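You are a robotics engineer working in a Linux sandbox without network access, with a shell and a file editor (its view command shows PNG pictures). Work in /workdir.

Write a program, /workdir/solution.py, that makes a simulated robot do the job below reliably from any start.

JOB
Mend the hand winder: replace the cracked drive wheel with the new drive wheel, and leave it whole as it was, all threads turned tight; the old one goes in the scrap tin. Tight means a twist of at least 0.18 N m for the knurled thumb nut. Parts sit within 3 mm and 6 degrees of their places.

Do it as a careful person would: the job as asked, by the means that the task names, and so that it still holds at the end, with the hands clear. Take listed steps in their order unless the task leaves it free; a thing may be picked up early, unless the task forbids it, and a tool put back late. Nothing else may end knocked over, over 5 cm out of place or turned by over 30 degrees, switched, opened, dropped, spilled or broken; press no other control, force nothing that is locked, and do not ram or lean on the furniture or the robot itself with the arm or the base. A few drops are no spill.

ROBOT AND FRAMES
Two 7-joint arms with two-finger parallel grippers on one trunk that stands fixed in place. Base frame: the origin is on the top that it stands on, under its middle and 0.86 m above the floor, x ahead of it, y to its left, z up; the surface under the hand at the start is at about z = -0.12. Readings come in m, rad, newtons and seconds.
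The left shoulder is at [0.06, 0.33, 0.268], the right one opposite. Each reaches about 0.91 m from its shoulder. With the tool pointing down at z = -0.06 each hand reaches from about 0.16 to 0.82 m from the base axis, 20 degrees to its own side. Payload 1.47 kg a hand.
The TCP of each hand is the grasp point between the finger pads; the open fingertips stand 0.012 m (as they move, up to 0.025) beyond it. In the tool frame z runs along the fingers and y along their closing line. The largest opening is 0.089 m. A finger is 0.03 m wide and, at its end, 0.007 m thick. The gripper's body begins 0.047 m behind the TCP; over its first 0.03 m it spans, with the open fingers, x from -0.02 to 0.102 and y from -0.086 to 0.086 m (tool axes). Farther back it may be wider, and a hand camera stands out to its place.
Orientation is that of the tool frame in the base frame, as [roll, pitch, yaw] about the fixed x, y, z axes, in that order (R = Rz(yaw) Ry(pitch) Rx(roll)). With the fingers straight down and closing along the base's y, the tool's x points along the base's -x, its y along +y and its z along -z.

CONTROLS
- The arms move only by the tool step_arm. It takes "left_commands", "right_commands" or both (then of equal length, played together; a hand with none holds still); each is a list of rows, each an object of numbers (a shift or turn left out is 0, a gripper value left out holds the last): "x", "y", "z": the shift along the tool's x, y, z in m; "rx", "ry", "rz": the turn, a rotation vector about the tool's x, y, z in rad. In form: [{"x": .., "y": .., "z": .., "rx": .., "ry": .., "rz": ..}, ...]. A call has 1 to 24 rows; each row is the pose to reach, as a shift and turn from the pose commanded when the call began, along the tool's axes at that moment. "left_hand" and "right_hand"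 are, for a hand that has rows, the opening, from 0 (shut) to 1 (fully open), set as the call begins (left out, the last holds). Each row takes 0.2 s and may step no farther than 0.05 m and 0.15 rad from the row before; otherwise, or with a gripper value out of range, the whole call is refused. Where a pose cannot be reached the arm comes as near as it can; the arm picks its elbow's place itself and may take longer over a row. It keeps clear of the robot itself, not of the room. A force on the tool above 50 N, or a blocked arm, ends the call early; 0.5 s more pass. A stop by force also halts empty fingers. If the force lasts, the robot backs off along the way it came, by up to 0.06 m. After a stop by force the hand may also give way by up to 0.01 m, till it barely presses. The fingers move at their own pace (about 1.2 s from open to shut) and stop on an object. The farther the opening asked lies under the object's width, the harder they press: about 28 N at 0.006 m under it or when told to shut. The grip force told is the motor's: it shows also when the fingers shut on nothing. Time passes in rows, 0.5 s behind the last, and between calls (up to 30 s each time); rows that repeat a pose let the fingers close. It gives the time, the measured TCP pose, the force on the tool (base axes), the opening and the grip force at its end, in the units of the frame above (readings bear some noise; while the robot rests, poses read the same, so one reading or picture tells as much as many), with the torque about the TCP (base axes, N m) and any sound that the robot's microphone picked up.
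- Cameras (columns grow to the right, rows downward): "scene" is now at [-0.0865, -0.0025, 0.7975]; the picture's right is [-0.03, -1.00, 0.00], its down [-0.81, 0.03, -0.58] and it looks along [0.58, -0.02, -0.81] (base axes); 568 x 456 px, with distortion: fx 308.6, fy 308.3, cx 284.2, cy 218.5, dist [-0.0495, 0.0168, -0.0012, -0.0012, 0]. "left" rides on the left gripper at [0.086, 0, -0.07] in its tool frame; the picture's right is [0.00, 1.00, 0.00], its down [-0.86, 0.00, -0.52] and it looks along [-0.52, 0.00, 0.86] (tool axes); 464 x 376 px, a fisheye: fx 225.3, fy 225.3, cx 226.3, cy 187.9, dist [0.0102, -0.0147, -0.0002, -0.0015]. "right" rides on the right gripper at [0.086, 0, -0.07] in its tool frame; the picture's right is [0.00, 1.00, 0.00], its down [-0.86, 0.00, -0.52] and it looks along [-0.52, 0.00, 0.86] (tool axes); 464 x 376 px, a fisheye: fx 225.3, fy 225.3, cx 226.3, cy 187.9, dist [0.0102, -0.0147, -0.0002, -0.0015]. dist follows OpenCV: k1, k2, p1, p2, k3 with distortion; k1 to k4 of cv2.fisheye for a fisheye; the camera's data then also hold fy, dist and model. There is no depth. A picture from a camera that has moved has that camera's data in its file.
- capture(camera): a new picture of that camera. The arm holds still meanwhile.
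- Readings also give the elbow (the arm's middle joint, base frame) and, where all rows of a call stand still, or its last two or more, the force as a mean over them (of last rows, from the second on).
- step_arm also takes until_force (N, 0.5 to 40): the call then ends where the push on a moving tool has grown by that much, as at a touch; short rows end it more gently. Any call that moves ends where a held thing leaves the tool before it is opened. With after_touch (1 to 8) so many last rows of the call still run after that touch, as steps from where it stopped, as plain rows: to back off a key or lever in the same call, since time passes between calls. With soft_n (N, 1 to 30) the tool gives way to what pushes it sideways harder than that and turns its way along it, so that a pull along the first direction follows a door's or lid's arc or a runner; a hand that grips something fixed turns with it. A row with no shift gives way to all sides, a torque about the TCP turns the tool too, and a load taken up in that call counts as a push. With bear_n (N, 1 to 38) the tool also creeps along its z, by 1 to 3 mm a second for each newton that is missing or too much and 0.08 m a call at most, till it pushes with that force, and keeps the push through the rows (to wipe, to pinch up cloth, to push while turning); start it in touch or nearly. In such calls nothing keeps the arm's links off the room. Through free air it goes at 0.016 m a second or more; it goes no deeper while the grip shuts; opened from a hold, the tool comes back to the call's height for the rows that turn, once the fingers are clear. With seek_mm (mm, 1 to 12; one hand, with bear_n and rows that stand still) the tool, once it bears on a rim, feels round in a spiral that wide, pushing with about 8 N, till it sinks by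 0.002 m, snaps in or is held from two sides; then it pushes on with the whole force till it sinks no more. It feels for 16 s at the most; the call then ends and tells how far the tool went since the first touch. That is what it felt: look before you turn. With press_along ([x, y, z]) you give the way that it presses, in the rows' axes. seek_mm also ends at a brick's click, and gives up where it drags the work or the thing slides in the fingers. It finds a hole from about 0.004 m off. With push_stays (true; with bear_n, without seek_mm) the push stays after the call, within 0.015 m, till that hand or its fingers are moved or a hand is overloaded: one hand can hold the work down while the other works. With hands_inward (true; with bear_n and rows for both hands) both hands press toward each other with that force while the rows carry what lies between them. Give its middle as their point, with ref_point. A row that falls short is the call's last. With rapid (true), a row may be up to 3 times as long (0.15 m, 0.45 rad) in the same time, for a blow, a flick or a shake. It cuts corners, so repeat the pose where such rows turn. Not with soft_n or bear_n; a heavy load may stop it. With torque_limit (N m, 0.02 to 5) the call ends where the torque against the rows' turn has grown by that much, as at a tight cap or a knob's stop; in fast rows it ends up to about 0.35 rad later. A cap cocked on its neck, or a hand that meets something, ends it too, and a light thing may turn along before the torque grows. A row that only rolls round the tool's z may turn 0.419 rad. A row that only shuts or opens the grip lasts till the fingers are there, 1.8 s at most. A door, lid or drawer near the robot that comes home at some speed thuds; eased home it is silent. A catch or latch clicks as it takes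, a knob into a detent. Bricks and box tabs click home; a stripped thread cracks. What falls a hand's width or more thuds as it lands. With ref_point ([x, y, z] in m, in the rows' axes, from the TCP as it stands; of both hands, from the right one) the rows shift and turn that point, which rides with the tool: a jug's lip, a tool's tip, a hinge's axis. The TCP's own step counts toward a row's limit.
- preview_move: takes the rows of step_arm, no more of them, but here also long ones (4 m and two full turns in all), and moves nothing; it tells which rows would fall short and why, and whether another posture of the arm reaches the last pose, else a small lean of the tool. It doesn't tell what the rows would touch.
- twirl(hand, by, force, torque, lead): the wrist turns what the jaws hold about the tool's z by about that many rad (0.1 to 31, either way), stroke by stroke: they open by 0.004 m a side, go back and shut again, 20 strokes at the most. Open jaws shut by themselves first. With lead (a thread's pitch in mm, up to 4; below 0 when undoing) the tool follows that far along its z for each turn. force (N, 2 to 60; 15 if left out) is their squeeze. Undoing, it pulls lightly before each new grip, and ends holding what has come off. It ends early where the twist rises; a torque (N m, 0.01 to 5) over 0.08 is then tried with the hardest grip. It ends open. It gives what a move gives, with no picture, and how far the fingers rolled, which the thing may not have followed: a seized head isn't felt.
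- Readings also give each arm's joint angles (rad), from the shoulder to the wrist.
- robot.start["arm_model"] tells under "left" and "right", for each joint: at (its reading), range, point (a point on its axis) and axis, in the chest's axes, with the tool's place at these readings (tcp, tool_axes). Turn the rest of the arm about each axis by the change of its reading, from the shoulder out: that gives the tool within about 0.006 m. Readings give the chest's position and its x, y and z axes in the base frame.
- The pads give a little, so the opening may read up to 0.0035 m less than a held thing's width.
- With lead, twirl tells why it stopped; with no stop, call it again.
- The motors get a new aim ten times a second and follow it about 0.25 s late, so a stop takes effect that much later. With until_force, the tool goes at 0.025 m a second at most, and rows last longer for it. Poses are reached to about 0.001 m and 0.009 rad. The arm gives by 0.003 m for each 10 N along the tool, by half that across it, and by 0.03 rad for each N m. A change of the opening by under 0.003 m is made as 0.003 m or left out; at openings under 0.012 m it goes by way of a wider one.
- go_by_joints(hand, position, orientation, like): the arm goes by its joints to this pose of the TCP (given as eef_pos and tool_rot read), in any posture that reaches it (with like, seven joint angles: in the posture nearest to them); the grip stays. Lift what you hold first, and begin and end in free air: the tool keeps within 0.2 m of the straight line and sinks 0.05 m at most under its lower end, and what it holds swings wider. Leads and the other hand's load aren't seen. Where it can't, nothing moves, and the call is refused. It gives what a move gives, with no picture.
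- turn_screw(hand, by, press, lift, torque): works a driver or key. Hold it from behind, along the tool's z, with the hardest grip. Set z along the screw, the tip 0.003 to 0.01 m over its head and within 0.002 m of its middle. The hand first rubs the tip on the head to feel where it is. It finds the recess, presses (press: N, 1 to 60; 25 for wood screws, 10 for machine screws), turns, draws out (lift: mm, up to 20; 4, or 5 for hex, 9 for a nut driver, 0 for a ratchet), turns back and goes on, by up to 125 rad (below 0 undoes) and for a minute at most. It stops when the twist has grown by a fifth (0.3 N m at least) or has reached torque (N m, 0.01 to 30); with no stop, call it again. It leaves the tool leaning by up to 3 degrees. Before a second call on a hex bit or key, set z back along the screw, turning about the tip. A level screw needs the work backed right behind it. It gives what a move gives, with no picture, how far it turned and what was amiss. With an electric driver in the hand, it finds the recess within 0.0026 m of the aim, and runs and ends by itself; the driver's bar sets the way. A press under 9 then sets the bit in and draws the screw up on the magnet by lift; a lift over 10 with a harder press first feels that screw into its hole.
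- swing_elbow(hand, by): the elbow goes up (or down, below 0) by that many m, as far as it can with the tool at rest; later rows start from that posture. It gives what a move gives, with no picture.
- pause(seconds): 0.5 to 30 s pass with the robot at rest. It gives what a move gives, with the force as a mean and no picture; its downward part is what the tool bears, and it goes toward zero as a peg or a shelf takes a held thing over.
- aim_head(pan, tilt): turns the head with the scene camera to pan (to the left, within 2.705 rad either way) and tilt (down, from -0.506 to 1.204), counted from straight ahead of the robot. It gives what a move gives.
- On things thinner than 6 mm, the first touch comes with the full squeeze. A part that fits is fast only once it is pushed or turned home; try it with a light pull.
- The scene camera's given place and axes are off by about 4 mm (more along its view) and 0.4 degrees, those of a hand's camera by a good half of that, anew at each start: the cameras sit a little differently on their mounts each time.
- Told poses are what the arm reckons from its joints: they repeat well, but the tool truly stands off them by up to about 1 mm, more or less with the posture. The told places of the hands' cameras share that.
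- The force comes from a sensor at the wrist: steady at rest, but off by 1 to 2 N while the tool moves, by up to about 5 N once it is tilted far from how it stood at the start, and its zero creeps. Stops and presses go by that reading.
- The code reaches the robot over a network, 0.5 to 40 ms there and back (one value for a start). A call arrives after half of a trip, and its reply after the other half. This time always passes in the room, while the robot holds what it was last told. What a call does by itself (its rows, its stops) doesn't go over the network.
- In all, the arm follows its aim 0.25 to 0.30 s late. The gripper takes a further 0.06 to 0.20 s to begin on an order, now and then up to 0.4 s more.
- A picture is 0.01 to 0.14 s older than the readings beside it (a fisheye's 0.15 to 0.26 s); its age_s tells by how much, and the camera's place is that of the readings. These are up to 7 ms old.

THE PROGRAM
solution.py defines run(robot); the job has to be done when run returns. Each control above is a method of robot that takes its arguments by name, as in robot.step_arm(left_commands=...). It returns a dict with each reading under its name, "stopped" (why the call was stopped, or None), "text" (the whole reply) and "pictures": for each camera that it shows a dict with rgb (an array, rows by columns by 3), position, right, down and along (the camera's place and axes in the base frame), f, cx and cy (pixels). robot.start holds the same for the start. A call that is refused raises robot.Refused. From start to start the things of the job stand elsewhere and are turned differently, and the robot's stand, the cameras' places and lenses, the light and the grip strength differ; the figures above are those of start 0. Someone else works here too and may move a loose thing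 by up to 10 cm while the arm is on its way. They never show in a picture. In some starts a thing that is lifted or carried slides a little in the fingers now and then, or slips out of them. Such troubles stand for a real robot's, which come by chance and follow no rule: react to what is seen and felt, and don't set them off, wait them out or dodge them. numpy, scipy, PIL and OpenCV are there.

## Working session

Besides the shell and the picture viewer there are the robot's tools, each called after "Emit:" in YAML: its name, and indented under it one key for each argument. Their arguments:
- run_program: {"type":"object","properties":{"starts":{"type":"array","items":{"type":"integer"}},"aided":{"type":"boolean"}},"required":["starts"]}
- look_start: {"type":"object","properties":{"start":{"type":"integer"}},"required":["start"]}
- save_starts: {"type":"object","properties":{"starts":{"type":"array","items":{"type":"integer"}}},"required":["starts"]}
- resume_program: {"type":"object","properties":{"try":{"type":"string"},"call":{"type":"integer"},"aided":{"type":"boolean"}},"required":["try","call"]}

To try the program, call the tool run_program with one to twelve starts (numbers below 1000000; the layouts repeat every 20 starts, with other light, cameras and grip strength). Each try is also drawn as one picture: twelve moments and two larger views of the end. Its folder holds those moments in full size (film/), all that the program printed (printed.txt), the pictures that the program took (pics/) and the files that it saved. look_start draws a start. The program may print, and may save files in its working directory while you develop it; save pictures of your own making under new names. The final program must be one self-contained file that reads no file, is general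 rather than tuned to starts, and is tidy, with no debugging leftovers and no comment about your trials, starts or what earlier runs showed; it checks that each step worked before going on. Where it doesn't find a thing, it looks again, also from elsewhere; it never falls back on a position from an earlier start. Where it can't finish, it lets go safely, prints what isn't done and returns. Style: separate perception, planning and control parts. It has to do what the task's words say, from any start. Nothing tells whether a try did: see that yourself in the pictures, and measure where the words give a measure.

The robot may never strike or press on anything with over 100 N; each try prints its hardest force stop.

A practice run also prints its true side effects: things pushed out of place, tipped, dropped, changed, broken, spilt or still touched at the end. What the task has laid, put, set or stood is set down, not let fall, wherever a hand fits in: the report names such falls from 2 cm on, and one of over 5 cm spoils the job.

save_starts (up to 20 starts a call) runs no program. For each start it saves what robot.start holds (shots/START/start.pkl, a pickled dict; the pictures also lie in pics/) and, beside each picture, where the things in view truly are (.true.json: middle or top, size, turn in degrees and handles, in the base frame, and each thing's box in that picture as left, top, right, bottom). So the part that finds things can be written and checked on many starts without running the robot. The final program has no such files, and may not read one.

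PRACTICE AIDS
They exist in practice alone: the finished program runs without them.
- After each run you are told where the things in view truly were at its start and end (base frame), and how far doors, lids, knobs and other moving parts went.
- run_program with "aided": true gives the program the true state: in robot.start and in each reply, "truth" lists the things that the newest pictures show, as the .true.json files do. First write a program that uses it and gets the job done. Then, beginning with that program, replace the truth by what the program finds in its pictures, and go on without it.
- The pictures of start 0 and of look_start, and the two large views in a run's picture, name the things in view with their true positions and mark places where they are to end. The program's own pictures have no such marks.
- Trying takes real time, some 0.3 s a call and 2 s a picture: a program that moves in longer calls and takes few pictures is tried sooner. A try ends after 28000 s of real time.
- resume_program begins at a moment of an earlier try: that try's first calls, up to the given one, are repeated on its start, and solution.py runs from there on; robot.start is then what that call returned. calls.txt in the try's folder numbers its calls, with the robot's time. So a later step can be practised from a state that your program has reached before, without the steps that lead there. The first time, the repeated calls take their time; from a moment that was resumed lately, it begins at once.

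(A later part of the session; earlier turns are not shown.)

Emit:
run_program:
  starts: [101,102,103,105,106,107,108,109,110,111]

```text
start 101: the program ran to its end; ended at 947 s after 525 calls; force stops 0; side effects: none; picture: runs/037_start101/film.png
truly, at the start (base frame, m): large flywheel middle [0.568, -0.129, -0.07], turned 90.0 degrees; drive wheel middle [0.645, 0.18, -0.086], turned 126.0 degrees; bridge plate middle [0.568, -0.1, -0.068], turned 90.0 degrees; winding core middle [0.568, -0.072, -0.031], turned 90.0 degrees; knurled thumb nut middle [0.568, -0.19, -0.056], turned 90.0 degrees; knurled thumb nut middle [0.568, -0.01, -0.056], turned 90.0 degrees; hand crank middle [0.568, -0.129, -0.043], turned 90.0 degrees; cracked drive wheel middle [0.568, -0.072, -0.068], turned 90.0 degrees; scrap tin top [0.493, 0.15, -0.108], turned 90.0 degrees; scrap tin middle [0.493, 0.15, -0.098], turned 90.0 degrees; hand winder leaflet middle [0.308, -0.1, 0.013], turned 90.0 degrees; winder base middle [0.568, -0.1, -0.083], turned 90.0 degrees; mending board middle [0.578, -0.1, -0.116], turned 90.0 degrees; red napkin middle [0.663, -0.522, -0.098], its own corners [[0.742, -0.609, -0.116], [0.723, -0.441, -0.099], [0.577, -0.445, -0.114], [0.582, -0.602, -0.116]], 40% lying open; napkin tray middle [0.573, -0.525, -0.1], turned 90.0 degrees; blue napkin middle [0.486, -0.525, -0.1], its own corners [[0.562, -0.591, -0.116], [0.571, -0.444, -0.114], [0.407, -0.441, -0.116], [0.404, -0.609, -0.098]], 41% lying open
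truly, at the end (base frame, m): large flywheel middle [0.568, -0.129, -0.07], turned 90.0 degrees; drive wheel middle [0.568, -0.072, -0.068], turned 125.0 degrees; bridge plate middle [0.568, -0.1, -0.068], turned 90.0 degrees; winding core middle [0.568, -0.072, -0.031], turned 90.0 degrees; knurled thumb nut middle [0.567, -0.19, -0.056], turned 173.0 degrees; knurled thumb nut middle [0.568, -0.01, -0.056], turned -154.0 degrees; hand crank middle [0.568, -0.129, -0.043], turned 90.0 degrees; cracked drive wheel middle [0.492, 0.15, -0.082], turned -45.0 degrees; scrap tin top [0.493, 0.15, -0.108], turned 90.0 degrees; blue napkin middle [0.486, -0.525, -0.1], its own corners [[0.562, -0.591, -0.116], [0.571, -0.444, -0.114], [0.407, -0.441, -0.116], [0.404, -0.609, -0.098]], 41% lying open; napkin tray middle [0.573, -0.525, -0.1], turned 90.0 degrees
The winder is mended.

start 102: the program ran to its end; ended at 839 s after 457 calls; force stops 0; side effects: none; picture: runs/037_start102/film.png
truly, at the start (base frame, m): large flywheel middle [0.382, 0.129, 0.05], turned -90.0 degrees; drive wheel middle [0.33, -0.121, 0.034], turned -56.0 degrees; bridge plate middle [0.382, 0.1, 0.052], turned -90.0 degrees; winding core middle [0.382, 0.071, 0.089], turned -90.0 degrees; knurled thumb nut middle [0.382, 0.19, 0.064], turned -90.0 degrees; knurled thumb nut middle [0.382, 0.01, 0.064], turned -90.0 degrees; hand crank middle [0.382, 0.129, 0.077], turned -90.0 degrees; scrap tin top [0.457, -0.15, 0.012], turned -90.0 degrees; winder base middle [0.382, 0.1, 0.037], turned -90.0 degrees; mending board middle [0.372, 0.1, 0.004], turned -90.0 degrees; hand winder leaflet middle [0.642, 0.1, 0.133], turned -90.0 degrees; scrap tin middle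 [0.457, -0.15, 0.022], turned -90.0 degrees; blue napkin middle [0.464, 0.525, 0.02], its own corners [[0.387, 0.591, 0.004], [0.379, 0.444, 0.006], [0.542, 0.441, 0.004], [0.546, 0.609, 0.022]], 41% lying open; napkin tray middle [0.377, 0.525, 0.02], turned -90.0 degrees; red napkin middle [0.287, 0.522, 0.022], its own corners [[0.207, 0.609, 0.004], [0.227, 0.441, 0.021], [0.373, 0.445, 0.006], [0.367, 0.602, 0.004]], 40% lying open
truly, at the end (base frame, m): large flywheel middle [0.383, 0.129, 0.05], turned -90.0 degrees; bridge plate middle [0.383, 0.1, 0.052], turned -90.0 degrees; winding core middle [0.382, 0.071, 0.089], turned -90.0 degrees; knurled thumb nut middle [0.382, 0.19, 0.064], turned -98.0 degrees; knurled thumb nut middle [0.383, 0.01, 0.064], turned -125.0 degrees; hand crank middle [0.383, 0.129, 0.077], turned -90.0 degrees; cracked drive wheel middle [0.457, -0.151, 0.038], turned 0.0 degrees; scrap tin top [0.457, -0.15, 0.012], turned -90.0 degrees; red napkin middle [0.287, 0.522, 0.022], its own corners [[0.207, 0.609, 0.004], [0.227, 0.441, 0.021], [0.373, 0.445, 0.006], [0.367, 0.602, 0.004]], 40% lying open; napkin tray middle [0.377, 0.525, 0.02], turned -90.0 degrees; blue napkin middle [0.464, 0.525, 0.02], its own corners [[0.387, 0.591, 0.004], [0.379, 0.444, 0.006], [0.542, 0.441, 0.004], [0.546, 0.609, 0.022]], 41% lying open
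The winder is mended.

start 103: the program ran to its end; ended at 835 s after 494 calls; force stops 0; side effects: none; picture: runs/037_start103/film.png
truly, at the start (base frame, m): large flywheel middle [0.568, -0.129, -0.07], turned 90.0 degrees; drive wheel middle [0.707, 0.007, -0.086], turned -58.0 degrees; bridge plate middle [0.568, -0.1, -0.068], turned 90.0 degrees; winding core middle [0.568, -0.072, -0.031], turned 90.0 degrees; knurled thumb nut middle [0.568, -0.19, -0.056], turned 90.0 degrees; knurled thumb nut middle [0.568, -0.01, -0.056], turned 90.0 degrees; hand crank middle [0.568, -0.129, -0.043], turned 90.0 degrees; scrap tin top [0.543, 0.125, -0.108], turned 10.0 degrees; winder base middle [0.568, -0.1, -0.083], turned 90.0 degrees; scrap tin middle [0.543, 0.125, -0.098], turned 10.0 degrees; mending board middle [0.578, -0.1, -0.116], turned 90.0 degrees; hand winder leaflet middle [0.302, -0.069, 0.013], turned 91.0 degrees; blue napkin middle [0.486, -0.525, -0.1], its own corners [[0.562, -0.591, -0.116], [0.571, -0.444, -0.114], [0.407, -0.441, -0.116], [0.404, -0.609, -0.098]], 41% lying open; napkin tray middle [0.573, -0.525, -0.1], turned 90.0 degrees; red napkin middle [0.663, -0.522, -0.098], its own corners [[0.742, -0.609, -0.116], [0.723, -0.441, -0.099], [0.577, -0.445, -0.114], [0.582, -0.602, -0.116]], 40% lying open
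truly, at the end (base frame, m): large flywheel middle [0.568, -0.129, -0.07], turned 90.0 degrees; drive wheel middle [0.568, -0.071, -0.068], turned 32.0 degrees; bridge plate middle [0.568, -0.099, -0.068], turned 90.0 degrees; winding core middle [0.568, -0.071, -0.031], turned 90.0 degrees; knurled thumb nut middle [0.568, -0.19, -0.056], turned 35.0 degrees; knurled thumb nut middle [0.568, -0.01, -0.056], turned 93.0 degrees; hand crank middle [0.568, -0.129, -0.043], turned 90.0 degrees; cracked drive wheel middle [0.544, 0.127, -0.082], turned -4.0 degrees; scrap tin top [0.543, 0.125, -0.108], turned 10.0 degrees; blue napkin middle [0.486, -0.525, -0.1], its own corners [[0.562, -0.591, -0.116], [0.571, -0.444, -0.114], [0.407, -0.441, -0.116], [0.404, -0.609, -0.098]], 41% lying open; napkin tray middle [0.573, -0.525, -0.1], turned 90.0 degrees
The winder is mended.

start 105: the program ran to its end; ended at 885 s after 504 calls; force stops 0; side effects: none; picture: runs/037_start105/film.png
truly, at the start (base frame, m): large flywheel middle [0.332, 0.129, 0.05], turned -90.0 degrees; drive wheel middle [0.264, -0.049, 0.034], turned -179.0 degrees; bridge plate middle [0.332, 0.1, 0.052], turned -90.0 degrees; winding core middle [0.332, 0.072, 0.089], turned -90.0 degrees; knurled thumb nut middle [0.332, 0.19, 0.064], turned -90.0 degrees; knurled thumb nut middle [0.332, 0.01, 0.064], turned -90.0 degrees; hand crank middle [0.332, 0.129, 0.077], turned -90.0 degrees; scrap tin top [0.407, -0.15, 0.012], turned -90.0 degrees; scrap tin middle [0.407, -0.15, 0.022], turned -90.0 degrees; hand winder leaflet middle [0.592, 0.1, 0.133], turned -90.0 degrees; winder base middle [0.332, 0.1, 0.037], turned -90.0 degrees; mending board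 middle [0.322, 0.1, 0.004], turned -90.0 degrees; blue napkin middle [0.414, 0.525, 0.02], its own corners [[0.337, 0.591, 0.004], [0.329, 0.444, 0.006], [0.492, 0.441, 0.004], [0.495, 0.609, 0.022]], 41% lying open; napkin tray middle [0.327, 0.525, 0.02], turned -90.0 degrees; red napkin middle [0.237, 0.522, 0.022], its own corners [[0.157, 0.609, 0.004], [0.177, 0.441, 0.021], [0.323, 0.445, 0.006], [0.317, 0.602, 0.004]], 40% lying open
truly, at the end (base frame, m): large flywheel middle [0.332, 0.129, 0.05], turned -90.0 degrees; bridge plate middle [0.332, 0.1, 0.052], turned -90.0 degrees; winding core middle [0.333, 0.072, 0.089], turned 91.0 degrees; knurled thumb nut middle [0.332, 0.191, 0.064], turned 92.0 degrees; knurled thumb nut middle [0.332, 0.011, 0.064], turned -92.0 degrees; hand crank middle [0.332, 0.129, 0.077], turned -89.0 degrees; cracked drive wheel middle [0.408, -0.151, 0.038], turned 0.0 degrees; scrap tin top [0.407, -0.15, 0.012], turned -90.0 degrees; blue napkin middle [0.414, 0.525, 0.02], its own corners [[0.337, 0.591, 0.004], [0.329, 0.444, 0.006], [0.492, 0.441, 0.004], [0.495, 0.609, 0.022]], 41% lying open; napkin tray middle [0.327, 0.525, 0.02], turned -90.0 degrees; red napkin middle [0.237, 0.522, 0.022], its own corners [[0.157, 0.609, 0.004], [0.177, 0.441, 0.021], [0.323, 0.445, 0.006], [0.317, 0.602, 0.004]], 40% lying open
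Could not put on the winding core at this attempt: the fingers did not close on the winding core
The winder is mended.

start 106: the program ran to its end; ended at 810 s after 462 calls; force stops 0; side effects: none; picture: runs/037_start106/film.png
truly, at the start (base frame, m): large flywheel middle [0.332, 0.129, 0.05], turned -90.0 degrees; drive wheel middle [0.214, -0.068, 0.034], turned -103.0 degrees; bridge plate middle [0.332, 0.1, 0.052], turned -90.0 degrees; winding core middle [0.332, 0.071, 0.089], turned -90.0 degrees; knurled thumb nut middle [0.332, 0.19, 0.064], turned -90.0 degrees; knurled thumb nut middle [0.332, 0.01, 0.064], turned -90.0 degrees; hand crank middle [0.332, 0.129, 0.077], turned -90.0 degrees; scrap tin top [0.407, -0.15, 0.012], turned -90.0 degrees; scrap tin middle [0.407, -0.15, 0.022], turned -90.0 degrees; hand winder leaflet middle [0.595, 0.074, 0.133], turned -89.0 degrees; winder base middle [0.332, 0.1, 0.037], turned -90.0 degrees; mending board middle [0.322, 0.1, 0.004], turned -90.0 degrees; blue napkin middle [0.414, 0.525, 0.02], its own corners [[0.337, 0.591, 0.004], [0.329, 0.444, 0.006], [0.492, 0.441, 0.004], [0.496, 0.609, 0.022]], 41% lying open; napkin tray middle [0.327, 0.525, 0.02], turned -90.0 degrees; red napkin middle [0.237, 0.522, 0.022], its own corners [[0.157, 0.609, 0.004], [0.177, 0.441, 0.021], [0.323, 0.445, 0.006], [0.317, 0.602, 0.004]], 40% lying open
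truly, at the end (base frame, m): large flywheel middle [0.332, 0.129, 0.05], turned -90.0 degrees; bridge plate middle [0.332, 0.1, 0.052], turned -90.0 degrees; winding core middle [0.332, 0.071, 0.089], turned -90.0 degrees; knurled thumb nut middle [0.332, 0.19, 0.064], turned 129.0 degrees; knurled thumb nut middle [0.332, 0.01, 0.064], turned -103.0 degrees; hand crank middle [0.332, 0.129, 0.077], turned -90.0 degrees; cracked drive wheel middle [0.406, -0.151, 0.038], turned 0.0 degrees; scrap tin top [0.407, -0.15, 0.012], turned -90.0 degrees; blue napkin middle [0.414, 0.525, 0.02], its own corners [[0.337, 0.591, 0.004], [0.329, 0.444, 0.006], [0.492, 0.441, 0.004], [0.496, 0.609, 0.022]], 41% lying open; napkin tray middle [0.327, 0.525, 0.02], turned -90.0 degrees; red napkin middle [0.237, 0.522, 0.022], its own corners [[0.157, 0.609, 0.004], [0.177, 0.441, 0.021], [0.323, 0.445, 0.006], [0.317, 0.602, 0.004]], 40% lying open
The winder is mended.

start 107: the program ran to its end; ended at 1011 s after 578 calls; force stops 0; side effects: none; picture: runs/037_start107/film.png
truly, at the start (base frame, m): large flywheel middle [0.332, 0.129, 0.05], turned -90.0 degrees; drive wheel middle [0.237, -0.058, 0.034], turned -144.0 degrees; bridge plate middle [0.332, 0.1, 0.052], turned -90.0 degrees; winding core middle [0.332, 0.072, 0.089], turned -90.0 degrees; knurled thumb nut middle [0.332, 0.19, 0.064], turned -90.0 degrees; knurled thumb nut middle [0.332, 0.01, 0.064], turned -90.0 degrees; hand crank middle [0.332, 0.129, 0.077], turned -90.0 degrees; scrap tin top [0.407, -0.15, 0.012], turned -90.0 degrees; hand winder leaflet middle [0.598, 0.055, 0.133], turned -89.0 degrees; scrap tin middle [0.407, -0.15, 0.022], turned -90.0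 degrees; winder base middle [0.332, 0.1, 0.037], turned -90.0 degrees; mending board middle [0.322, 0.1, 0.004], turned -90.0 degrees; blue napkin middle [0.414, 0.525, 0.02], its own corners [[0.337, 0.591, 0.004], [0.329, 0.444, 0.006], [0.492, 0.441, 0.004], [0.495, 0.609, 0.022]], 41% lying open; napkin tray middle [0.327, 0.525, 0.02], turned -90.0 degrees; red napkin middle [0.237, 0.522, 0.022], its own corners [[0.157, 0.609, 0.004], [0.177, 0.441, 0.021], [0.323, 0.445, 0.006], [0.317, 0.602, 0.004]], 40% lying open
truly, at the end (base frame, m): large flywheel middle [0.332, 0.129, 0.05], turned -90.0 degrees; bridge plate middle [0.333, 0.1, 0.052], turned -90.0 degrees; winding core middle [0.332, 0.071, 0.089], turned -90.0 degrees; knurled thumb nut middle [0.332, 0.191, 0.064], turned 62.0 degrees; knurled thumb nut middle [0.332, 0.011, 0.064], turned -39.0 degrees; hand crank middle [0.332, 0.129, 0.077], turned -90.0 degrees; cracked drive wheel middle [0.406, -0.151, 0.038], turned 1.0 degrees; scrap tin top [0.407, -0.15, 0.012], turned -90.0 degrees; blue napkin middle [0.414, 0.525, 0.02], its own corners [[0.337, 0.591, 0.004], [0.329, 0.444, 0.006], [0.492, 0.441, 0.004], [0.495, 0.609, 0.022]], 41% lying open; napkin tray middle [0.327, 0.525, 0.02], turned -90.0 degrees; red napkin middle [0.237, 0.522, 0.022], its own corners [[0.157, 0.609, 0.004], [0.177, 0.441, 0.021], [0.323, 0.445, 0.006], [0.317, 0.602, 0.004]], 40% lying open
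Could not take off the thumb nut by the crank at this attempt: the thumb nut by the crank slipped out of the fingers
Could not put on the thumb nut by the crank at this attempt: the thumb nut by the crank slipped out of the fingers
The winder is mended.

start 108: the program ran to its end; ended at 920 s after 529 calls; force stops 0; side effects: none; picture: runs/037_start108/film.png
truly, at the start (base frame, m): large flywheel middle [0.568, -0.129, -0.07], turned 90.0 degrees; drive wheel middle [0.634, 0.046, -0.086], turned 175.0 degrees; bridge plate middle [0.568, -0.1, -0.068], turned 90.0 degrees; winding core middle [0.568, -0.072, -0.031], turned 90.0 degrees; knurled thumb nut middle [0.568, -0.19, -0.056], turned 90.0 degrees; knurled thumb nut middle [0.568, -0.01, -0.056], turned 90.0 degrees; hand crank middle [0.568, -0.129, -0.043], turned 90.0 degrees; scrap tin top [0.493, 0.15, -0.108], turned 90.0 degrees; scrap tin middle [0.493, 0.15, -0.098], turned 90.0 degrees; winder base middle [0.568, -0.1, -0.083], turned 90.0 degrees; mending board middle [0.578, -0.1, -0.116], turned 90.0 degrees; hand winder leaflet middle [0.3, -0.085, 0.013], turned 90.0 degrees; blue napkin middle [0.486, -0.525, -0.1], its own corners [[0.562, -0.591, -0.116], [0.571, -0.444, -0.114], [0.407, -0.441, -0.116], [0.404, -0.609, -0.098]], 41% lying open; napkin tray middle [0.573, -0.525, -0.1], turned 90.0 degrees; red napkin middle [0.663, -0.522, -0.098], its own corners [[0.742, -0.609, -0.116], [0.723, -0.441, -0.099], [0.577, -0.445, -0.114], [0.582, -0.602, -0.116]], 40% lying open
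truly, at the end (base frame, m): large flywheel middle [0.568, -0.128, -0.07], turned 90.0 degrees; drive wheel middle [0.568, -0.071, -0.068], turned 175.0 degrees; bridge plate middle [0.569, -0.099, -0.068], turned 90.0 degrees; winding core middle [0.568, -0.07, -0.031], turned 91.0 degrees; knurled thumb nut middle [0.568, -0.189, -0.056], turned -34.0 degrees; knurled thumb nut middle [0.568, -0.009, -0.056], turned -13.0 degrees; hand crank middle [0.568, -0.128, -0.043], turned 91.0 degrees; cracked drive wheel middle [0.492, 0.151, -0.082], turned -45.0 degrees; scrap tin top [0.493, 0.15, -0.108], turned 90.0 degrees; blue napkin middle [0.486, -0.525, -0.1], its own corners [[0.562, -0.591, -0.116], [0.571, -0.444, -0.114], [0.407, -0.441, -0.116], [0.404, -0.609, -0.098]], 41% lying open; napkin tray middle [0.573, -0.525, -0.1], turned 90.0 degrees
Could not put on the thumb nut by the core at this attempt: the fingers did not close on the thumb nut by the core
The winder is mended.

start 109: the program ran to its end; ended at 799 s after 453 calls; force stops 0; side effects: none; picture: runs/037_start109/film.png
truly, at the start (base frame, m): large flywheel middle [0.382, 0.129, 0.05], turned -90.0 degrees; drive wheel middle [0.2, -0.123, 0.031], turned -33.0 degrees; bridge plate middle [0.382, 0.1, 0.052], turned -90.0 degrees; winding core middle [0.382, 0.071, 0.089], turned -90.0 degrees; knurled thumb nut middle [0.382, 0.19, 0.064], turned -90.0 degrees; knurled thumb nut middle [0.382, 0.01, 0.064], turned -90.0 degrees; hand crank middle [0.382, 0.129, 0.077], turned -90.0 degrees; scrap tin top [0.457, -0.15, 0.012], turned -90.0 degrees; scrap tin middle [0.457, -0.15, 0.022], turned -90.0 degrees; winder base middle [0.382, 0.1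, 0.037], turned -90.0 degrees; mending board middle [0.372, 0.1, 0.004], turned -90.0 degrees; hand winder leaflet middle [0.646, 0.098, 0.133], turned -89.0 degrees
truly, at the end (base frame, m): large flywheel middle [0.383, 0.129, 0.05], turned -90.0 degrees; bridge plate middle [0.383, 0.101, 0.052], turned -90.0 degrees; winding core middle [0.383, 0.072, 0.089], turned -90.0 degrees; knurled thumb nut middle [0.383, 0.19, 0.064], turned -140.0 degrees; knurled thumb nut middle [0.382, 0.01, 0.064], turned 99.0 degrees; hand crank middle [0.383, 0.129, 0.077], turned -90.0 degrees; cracked drive wheel middle [0.459, -0.151, 0.038], turned 0.0 degrees; scrap tin top [0.457, -0.15, 0.012], turned -90.0 degrees; red napkin middle [0.287, 0.522, 0.022], its own corners [[0.207, 0.609, 0.004], [0.227, 0.441, 0.021], [0.373, 0.445, 0.006], [0.367, 0.602, 0.004]], 40% lying open; napkin tray middle [0.377, 0.525, 0.02], turned -90.0 degrees; blue napkin middle [0.464, 0.525, 0.02], its own corners [[0.387, 0.591, 0.004], [0.379, 0.444, 0.006], [0.542, 0.441, 0.004], [0.546, 0.609, 0.022]], 41% lying open
The winder is mended.

start 110: the program ran to its end; ended at 804 s after 470 calls; force stops 0; side effects: none; picture: runs/037_start110/film.png
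truly, at the start (base frame, m): large flywheel middle [0.332, 0.129, 0.05], turned -90.0 degrees; drive wheel middle [0.239, 0.047, 0.034], turned 31.0 degrees; bridge plate middle [0.332, 0.1, 0.052], turned -90.0 degrees; winding core middle [0.332, 0.071, 0.089], turned -90.0 degrees; knurled thumb nut middle [0.332, 0.19, 0.064], turned -90.0 degrees; knurled thumb nut middle [0.332, 0.01, 0.064], turned -90.0 degrees; hand crank middle [0.332, 0.129, 0.077], turned -90.0 degrees; scrap tin top [0.407, -0.15, 0.012], turned -90.0 degrees; scrap tin middle [0.407, -0.15, 0.022], turned -90.0 degrees; hand winder leaflet middle [0.592, 0.1, 0.133], turned -90.0 degrees; winder base middle [0.332, 0.1, 0.037], turned -90.0 degrees; mending board middle [0.322, 0.1, 0.004], turned -90.0 degrees; blue napkin middle [0.414, 0.525, 0.02], its own corners [[0.337, 0.591, 0.004], [0.329, 0.444, 0.006], [0.492, 0.441, 0.004], [0.496, 0.609, 0.022]], 41% lying open; napkin tray middle [0.327, 0.525, 0.02], turned -90.0 degrees; red napkin middle [0.237, 0.522, 0.022], its own corners [[0.157, 0.609, 0.004], [0.177, 0.441, 0.021], [0.323, 0.445, 0.006], [0.317, 0.602, 0.004]], 40% lying open
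truly, at the end (base frame, m): large flywheel middle [0.332, 0.13, 0.05], turned -90.0 degrees; bridge plate middle [0.332, 0.101, 0.052], turned -90.0 degrees; winding core middle [0.332, 0.072, 0.089], turned -90.0 degrees; knurled thumb nut middle [0.332, 0.191, 0.064], turned 79.0 degrees; knurled thumb nut middle [0.332, 0.011, 0.064], turned -83.0 degrees; hand crank middle [0.332, 0.13, 0.077], turned -90.0 degrees; cracked drive wheel middle [0.407, -0.15, 0.038], turned 0.0 degrees; scrap tin top [0.407, -0.15, 0.012], turned -90.0 degrees; blue napkin middle [0.414, 0.525, 0.02], its own corners [[0.337, 0.591, 0.004], [0.329, 0.444, 0.006], [0.492, 0.441, 0.004], [0.496, 0.609, 0.022]], 41% lying open; napkin tray middle [0.327, 0.525, 0.02], turned -90.0 degrees; red napkin middle [0.237, 0.522, 0.022], its own corners [[0.157, 0.609, 0.004], [0.177, 0.441, 0.021], [0.323, 0.445, 0.006], [0.317, 0.602, 0.004]], 40% lying open
The winder is mended.

start 111: the program ran to its end; ended at 874 s after 514 calls; force stops 0; side effects: none; picture: runs/037_start111/film.png
truly, at the start (base frame, m): large flywheel middle [0.568, -0.129, -0.07], turned 90.0 degrees; drive wheel middle [0.669, 0.028, -0.086], turned 54.0 degrees; bridge plate middle [0.568, -0.1, -0.068], turned 90.0 degrees; winding core middle [0.568, -0.072, -0.031], turned 90.0 degrees; knurled thumb nut middle [0.568, -0.19, -0.056], turned 90.0 degrees; knurled thumb nut middle [0.568, -0.01, -0.056], turned 90.0 degrees; hand crank middle [0.568, -0.129, -0.043], turned 90.0 degrees; scrap tin top [0.493, 0.15, -0.108], turned 90.0 degrees; scrap tin middle [0.493, 0.15, -0.098], turned 90.0 degrees; hand winder leaflet middle [0.304, -0.095, 0.013], turned 90.0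 degrees; winder base middle [0.568, -0.1, -0.083], turned 90.0 degrees; mending board middle [0.578, -0.1, -0.116], turned 90.0 degrees; blue napkin middle [0.486, -0.525, -0.1], its own corners [[0.562, -0.591, -0.116], [0.571, -0.444, -0.114], [0.407, -0.441, -0.116], [0.404, -0.609, -0.098]], 41% lying open
truly, at the end (base frame, m): large flywheel middle [0.568, -0.128, -0.07], turned 90.0 degrees; drive wheel middle [0.568, -0.07, -0.068], turned -37.0 degrees; bridge plate middle [0.569, -0.099, -0.068], turned 90.0 degrees; winding core middle [0.568, -0.07, -0.031], turned 96.0 degrees; knurled thumb nut middle [0.567, -0.189, -0.056], turned -30.0 degrees; knurled thumb nut middle [0.568, -0.009, -0.056], turned 82.0 degrees; hand crank middle [0.568, -0.128, -0.043], turned 89.0 degrees; cracked drive wheel middle [0.492, 0.151, -0.082], turned -46.0 degrees; scrap tin top [0.493, 0.15, -0.108], turned 90.0 degrees; blue napkin middle [0.486, -0.525, -0.1], its own corners [[0.562, -0.591, -0.116], [0.571, -0.444, -0.114], [0.407, -0.441, -0.116], [0.404, -0.609, -0.098]], 41% lying open; napkin tray middle [0.573, -0.525, -0.1], turned 90.0 degrees
The winder is mended.
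```

```bash
cd /workdir && ls runs/037_start102/pics | tail -4; cat > t36.py <<'EOF'
import glob,cv2,numpy as np,sys
ims=[]
for s in sys.argv[2:]:
    fs=sorted(glob.glob(f'runs/{sys.argv[1]}_start{s}/pics/*.png')); im=cv2.imread(fs[-1])[20:260,72:392]
    im=cv2.resize(im,(432,324),interpolation=cv2.INTER_CUBIC); cv2.putText(im,s,(5,22),0,0.7,(0,255,255),2); ims.append(im)
while len(ims)%3: ims.append(np.zeros_like(ims[0]))
cv2.imwrite('v/a.png',np.vstack([np.hstack(ims[i:i+3]) for i in range(0,len(ims),3)]))
EOF
python t36.py 037 102 105 106 107 109 110; grep -c twirl runs/037_*/calls.txt | tr '\n' ' '
```

```text
492_left.json
492_left.png
502_left.json
502_left.png
runs/037_start101/calls.txt:2 runs/037_start102/calls.txt:2 runs/037_start103/calls.txt:2 runs/037_start105/calls.txt:2 runs/037_start106/calls.txt:2 runs/037_start107/calls.txt:2 runs/037_start108/calls.txt:2 runs/037_start109/calls.txt:2 runs/037_start110/calls.txt:2 runs/037_start111/calls.txt:2 
```

View /workdir/v/a.png

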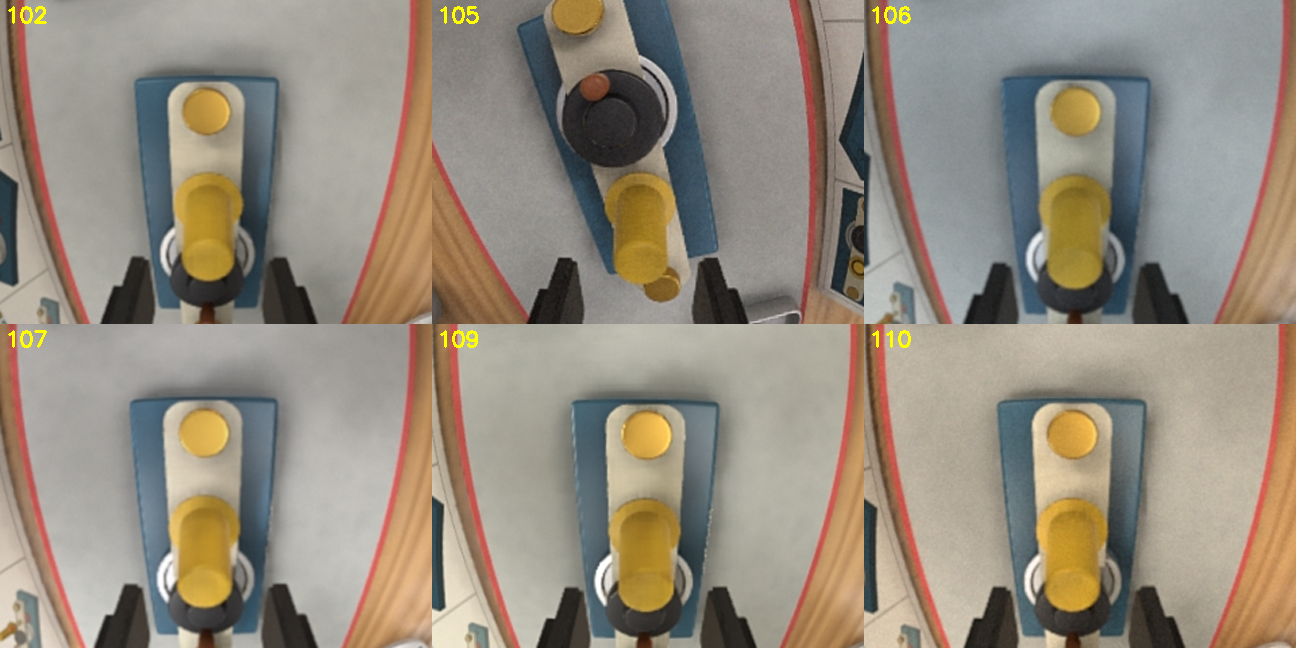

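```bash
cd /workdir && cat > t37.py <<'EOF'
import glob,cv2,numpy as np,sys
ims=[]
for s in sys.argv[2:]:
    best=(0,None)
    for f in sorted(glob.glob(f'runs/{sys.argv[1]}_start{s}/pics/*.png')):
        if 'scene' in f: continue
        im=cv2.imread(f); L=np.log(im.astype(float)+8); red=(L[...,2]-L[...,1]>0.55); blue=(L[...,0]-L[...,2]>0.35)
        m=cv2.erode(red.astype(np.uint8),np.ones((5,5)))*cv2.blur(blue.astype(np.float32),(51,51))
        if m[60:260,130:330].sum()>best[0]: best=(m[60:260,130:330].sum(),f)
    im=cv2.resize(cv2.imread(best[1])[40:280,72:392],(320,240)); cv2.putText(im,s+' '+best[1].split('/')[-1][:3],(5,22),0,0.7,(0,255,255),2); ims.append(im)
while len(ims)%3: ims.append(np.zeros_like(ims[0]))
cv2.imwrite('v/a.png',np.vstack([np.hstack(ims[i:i+3]) for i in range(0,len(ims),3)]))
EOF
python t37.py 037 102 105 106 107 109 110; ls runs/037_start105/pics/*.png | sed 's/.*\///' | tail -12 | tr '\n' ' '; echo; ls runs/037_start108/pics/*.png | sed 's/.*\///' | tail -22 | tr '\n' ' '
```

```text
468_left.png 475_left.png 492_left.png 497_left.png 511_left.png 514_left.png 517_left.png 520_left.png 526_left.png 532_left.png 540_left.png 549_left.png 
368_right.png 373_right.png 380_right.png 387_right.png 430_right.png 433_right.png 444_right.png 447_right.png 450_right.png 453_right.png 460_right.png 466_right.png 473_right.png 515_right.png 521_right.png 527_right.png 532_right.png 548_right.png 554_right.png 560_right.png 567_right.png 576_right.png 
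```

View /workdir/v/a.png

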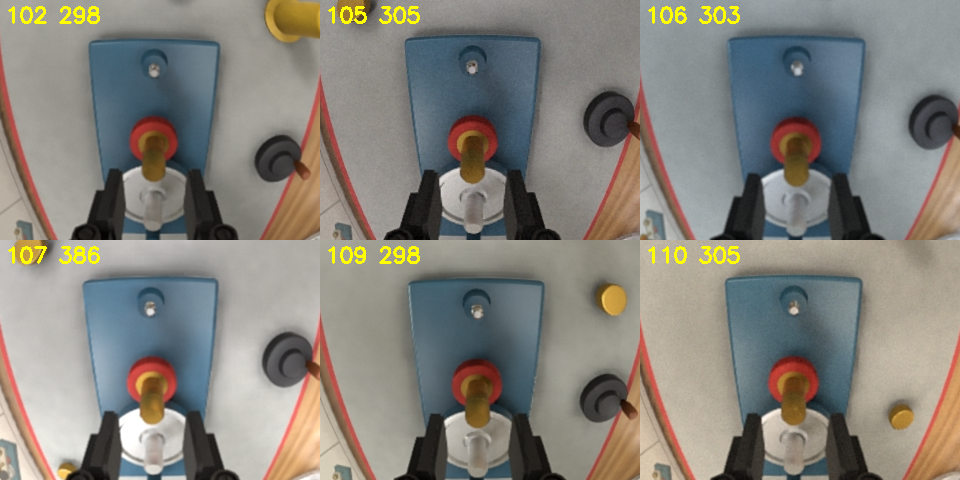

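```bash
cd /workdir && python - <<'EOF'
import cv2,numpy as np
fs=['037_start105/pics/497_left','037_start105/pics/514_left','037_start105/pics/526_left','037_start108/pics/433_right','037_start108/pics/447_right','037_start108/pics/460_right']
ims=[]
for f in fs:
    im=cv2.resize(cv2.imread(f'runs/{f}.png'),(400,324)); cv2.putText(im,f[9:12]+' '+f[18:21],(5,22),0,0.7,(0,255,255),2); ims.append(im)
cv2.imwrite('v/a.png',np.vstack([np.hstack(ims[i:i+3]) for i in (0,3)]))
EOF
```

```text
(no output)
```

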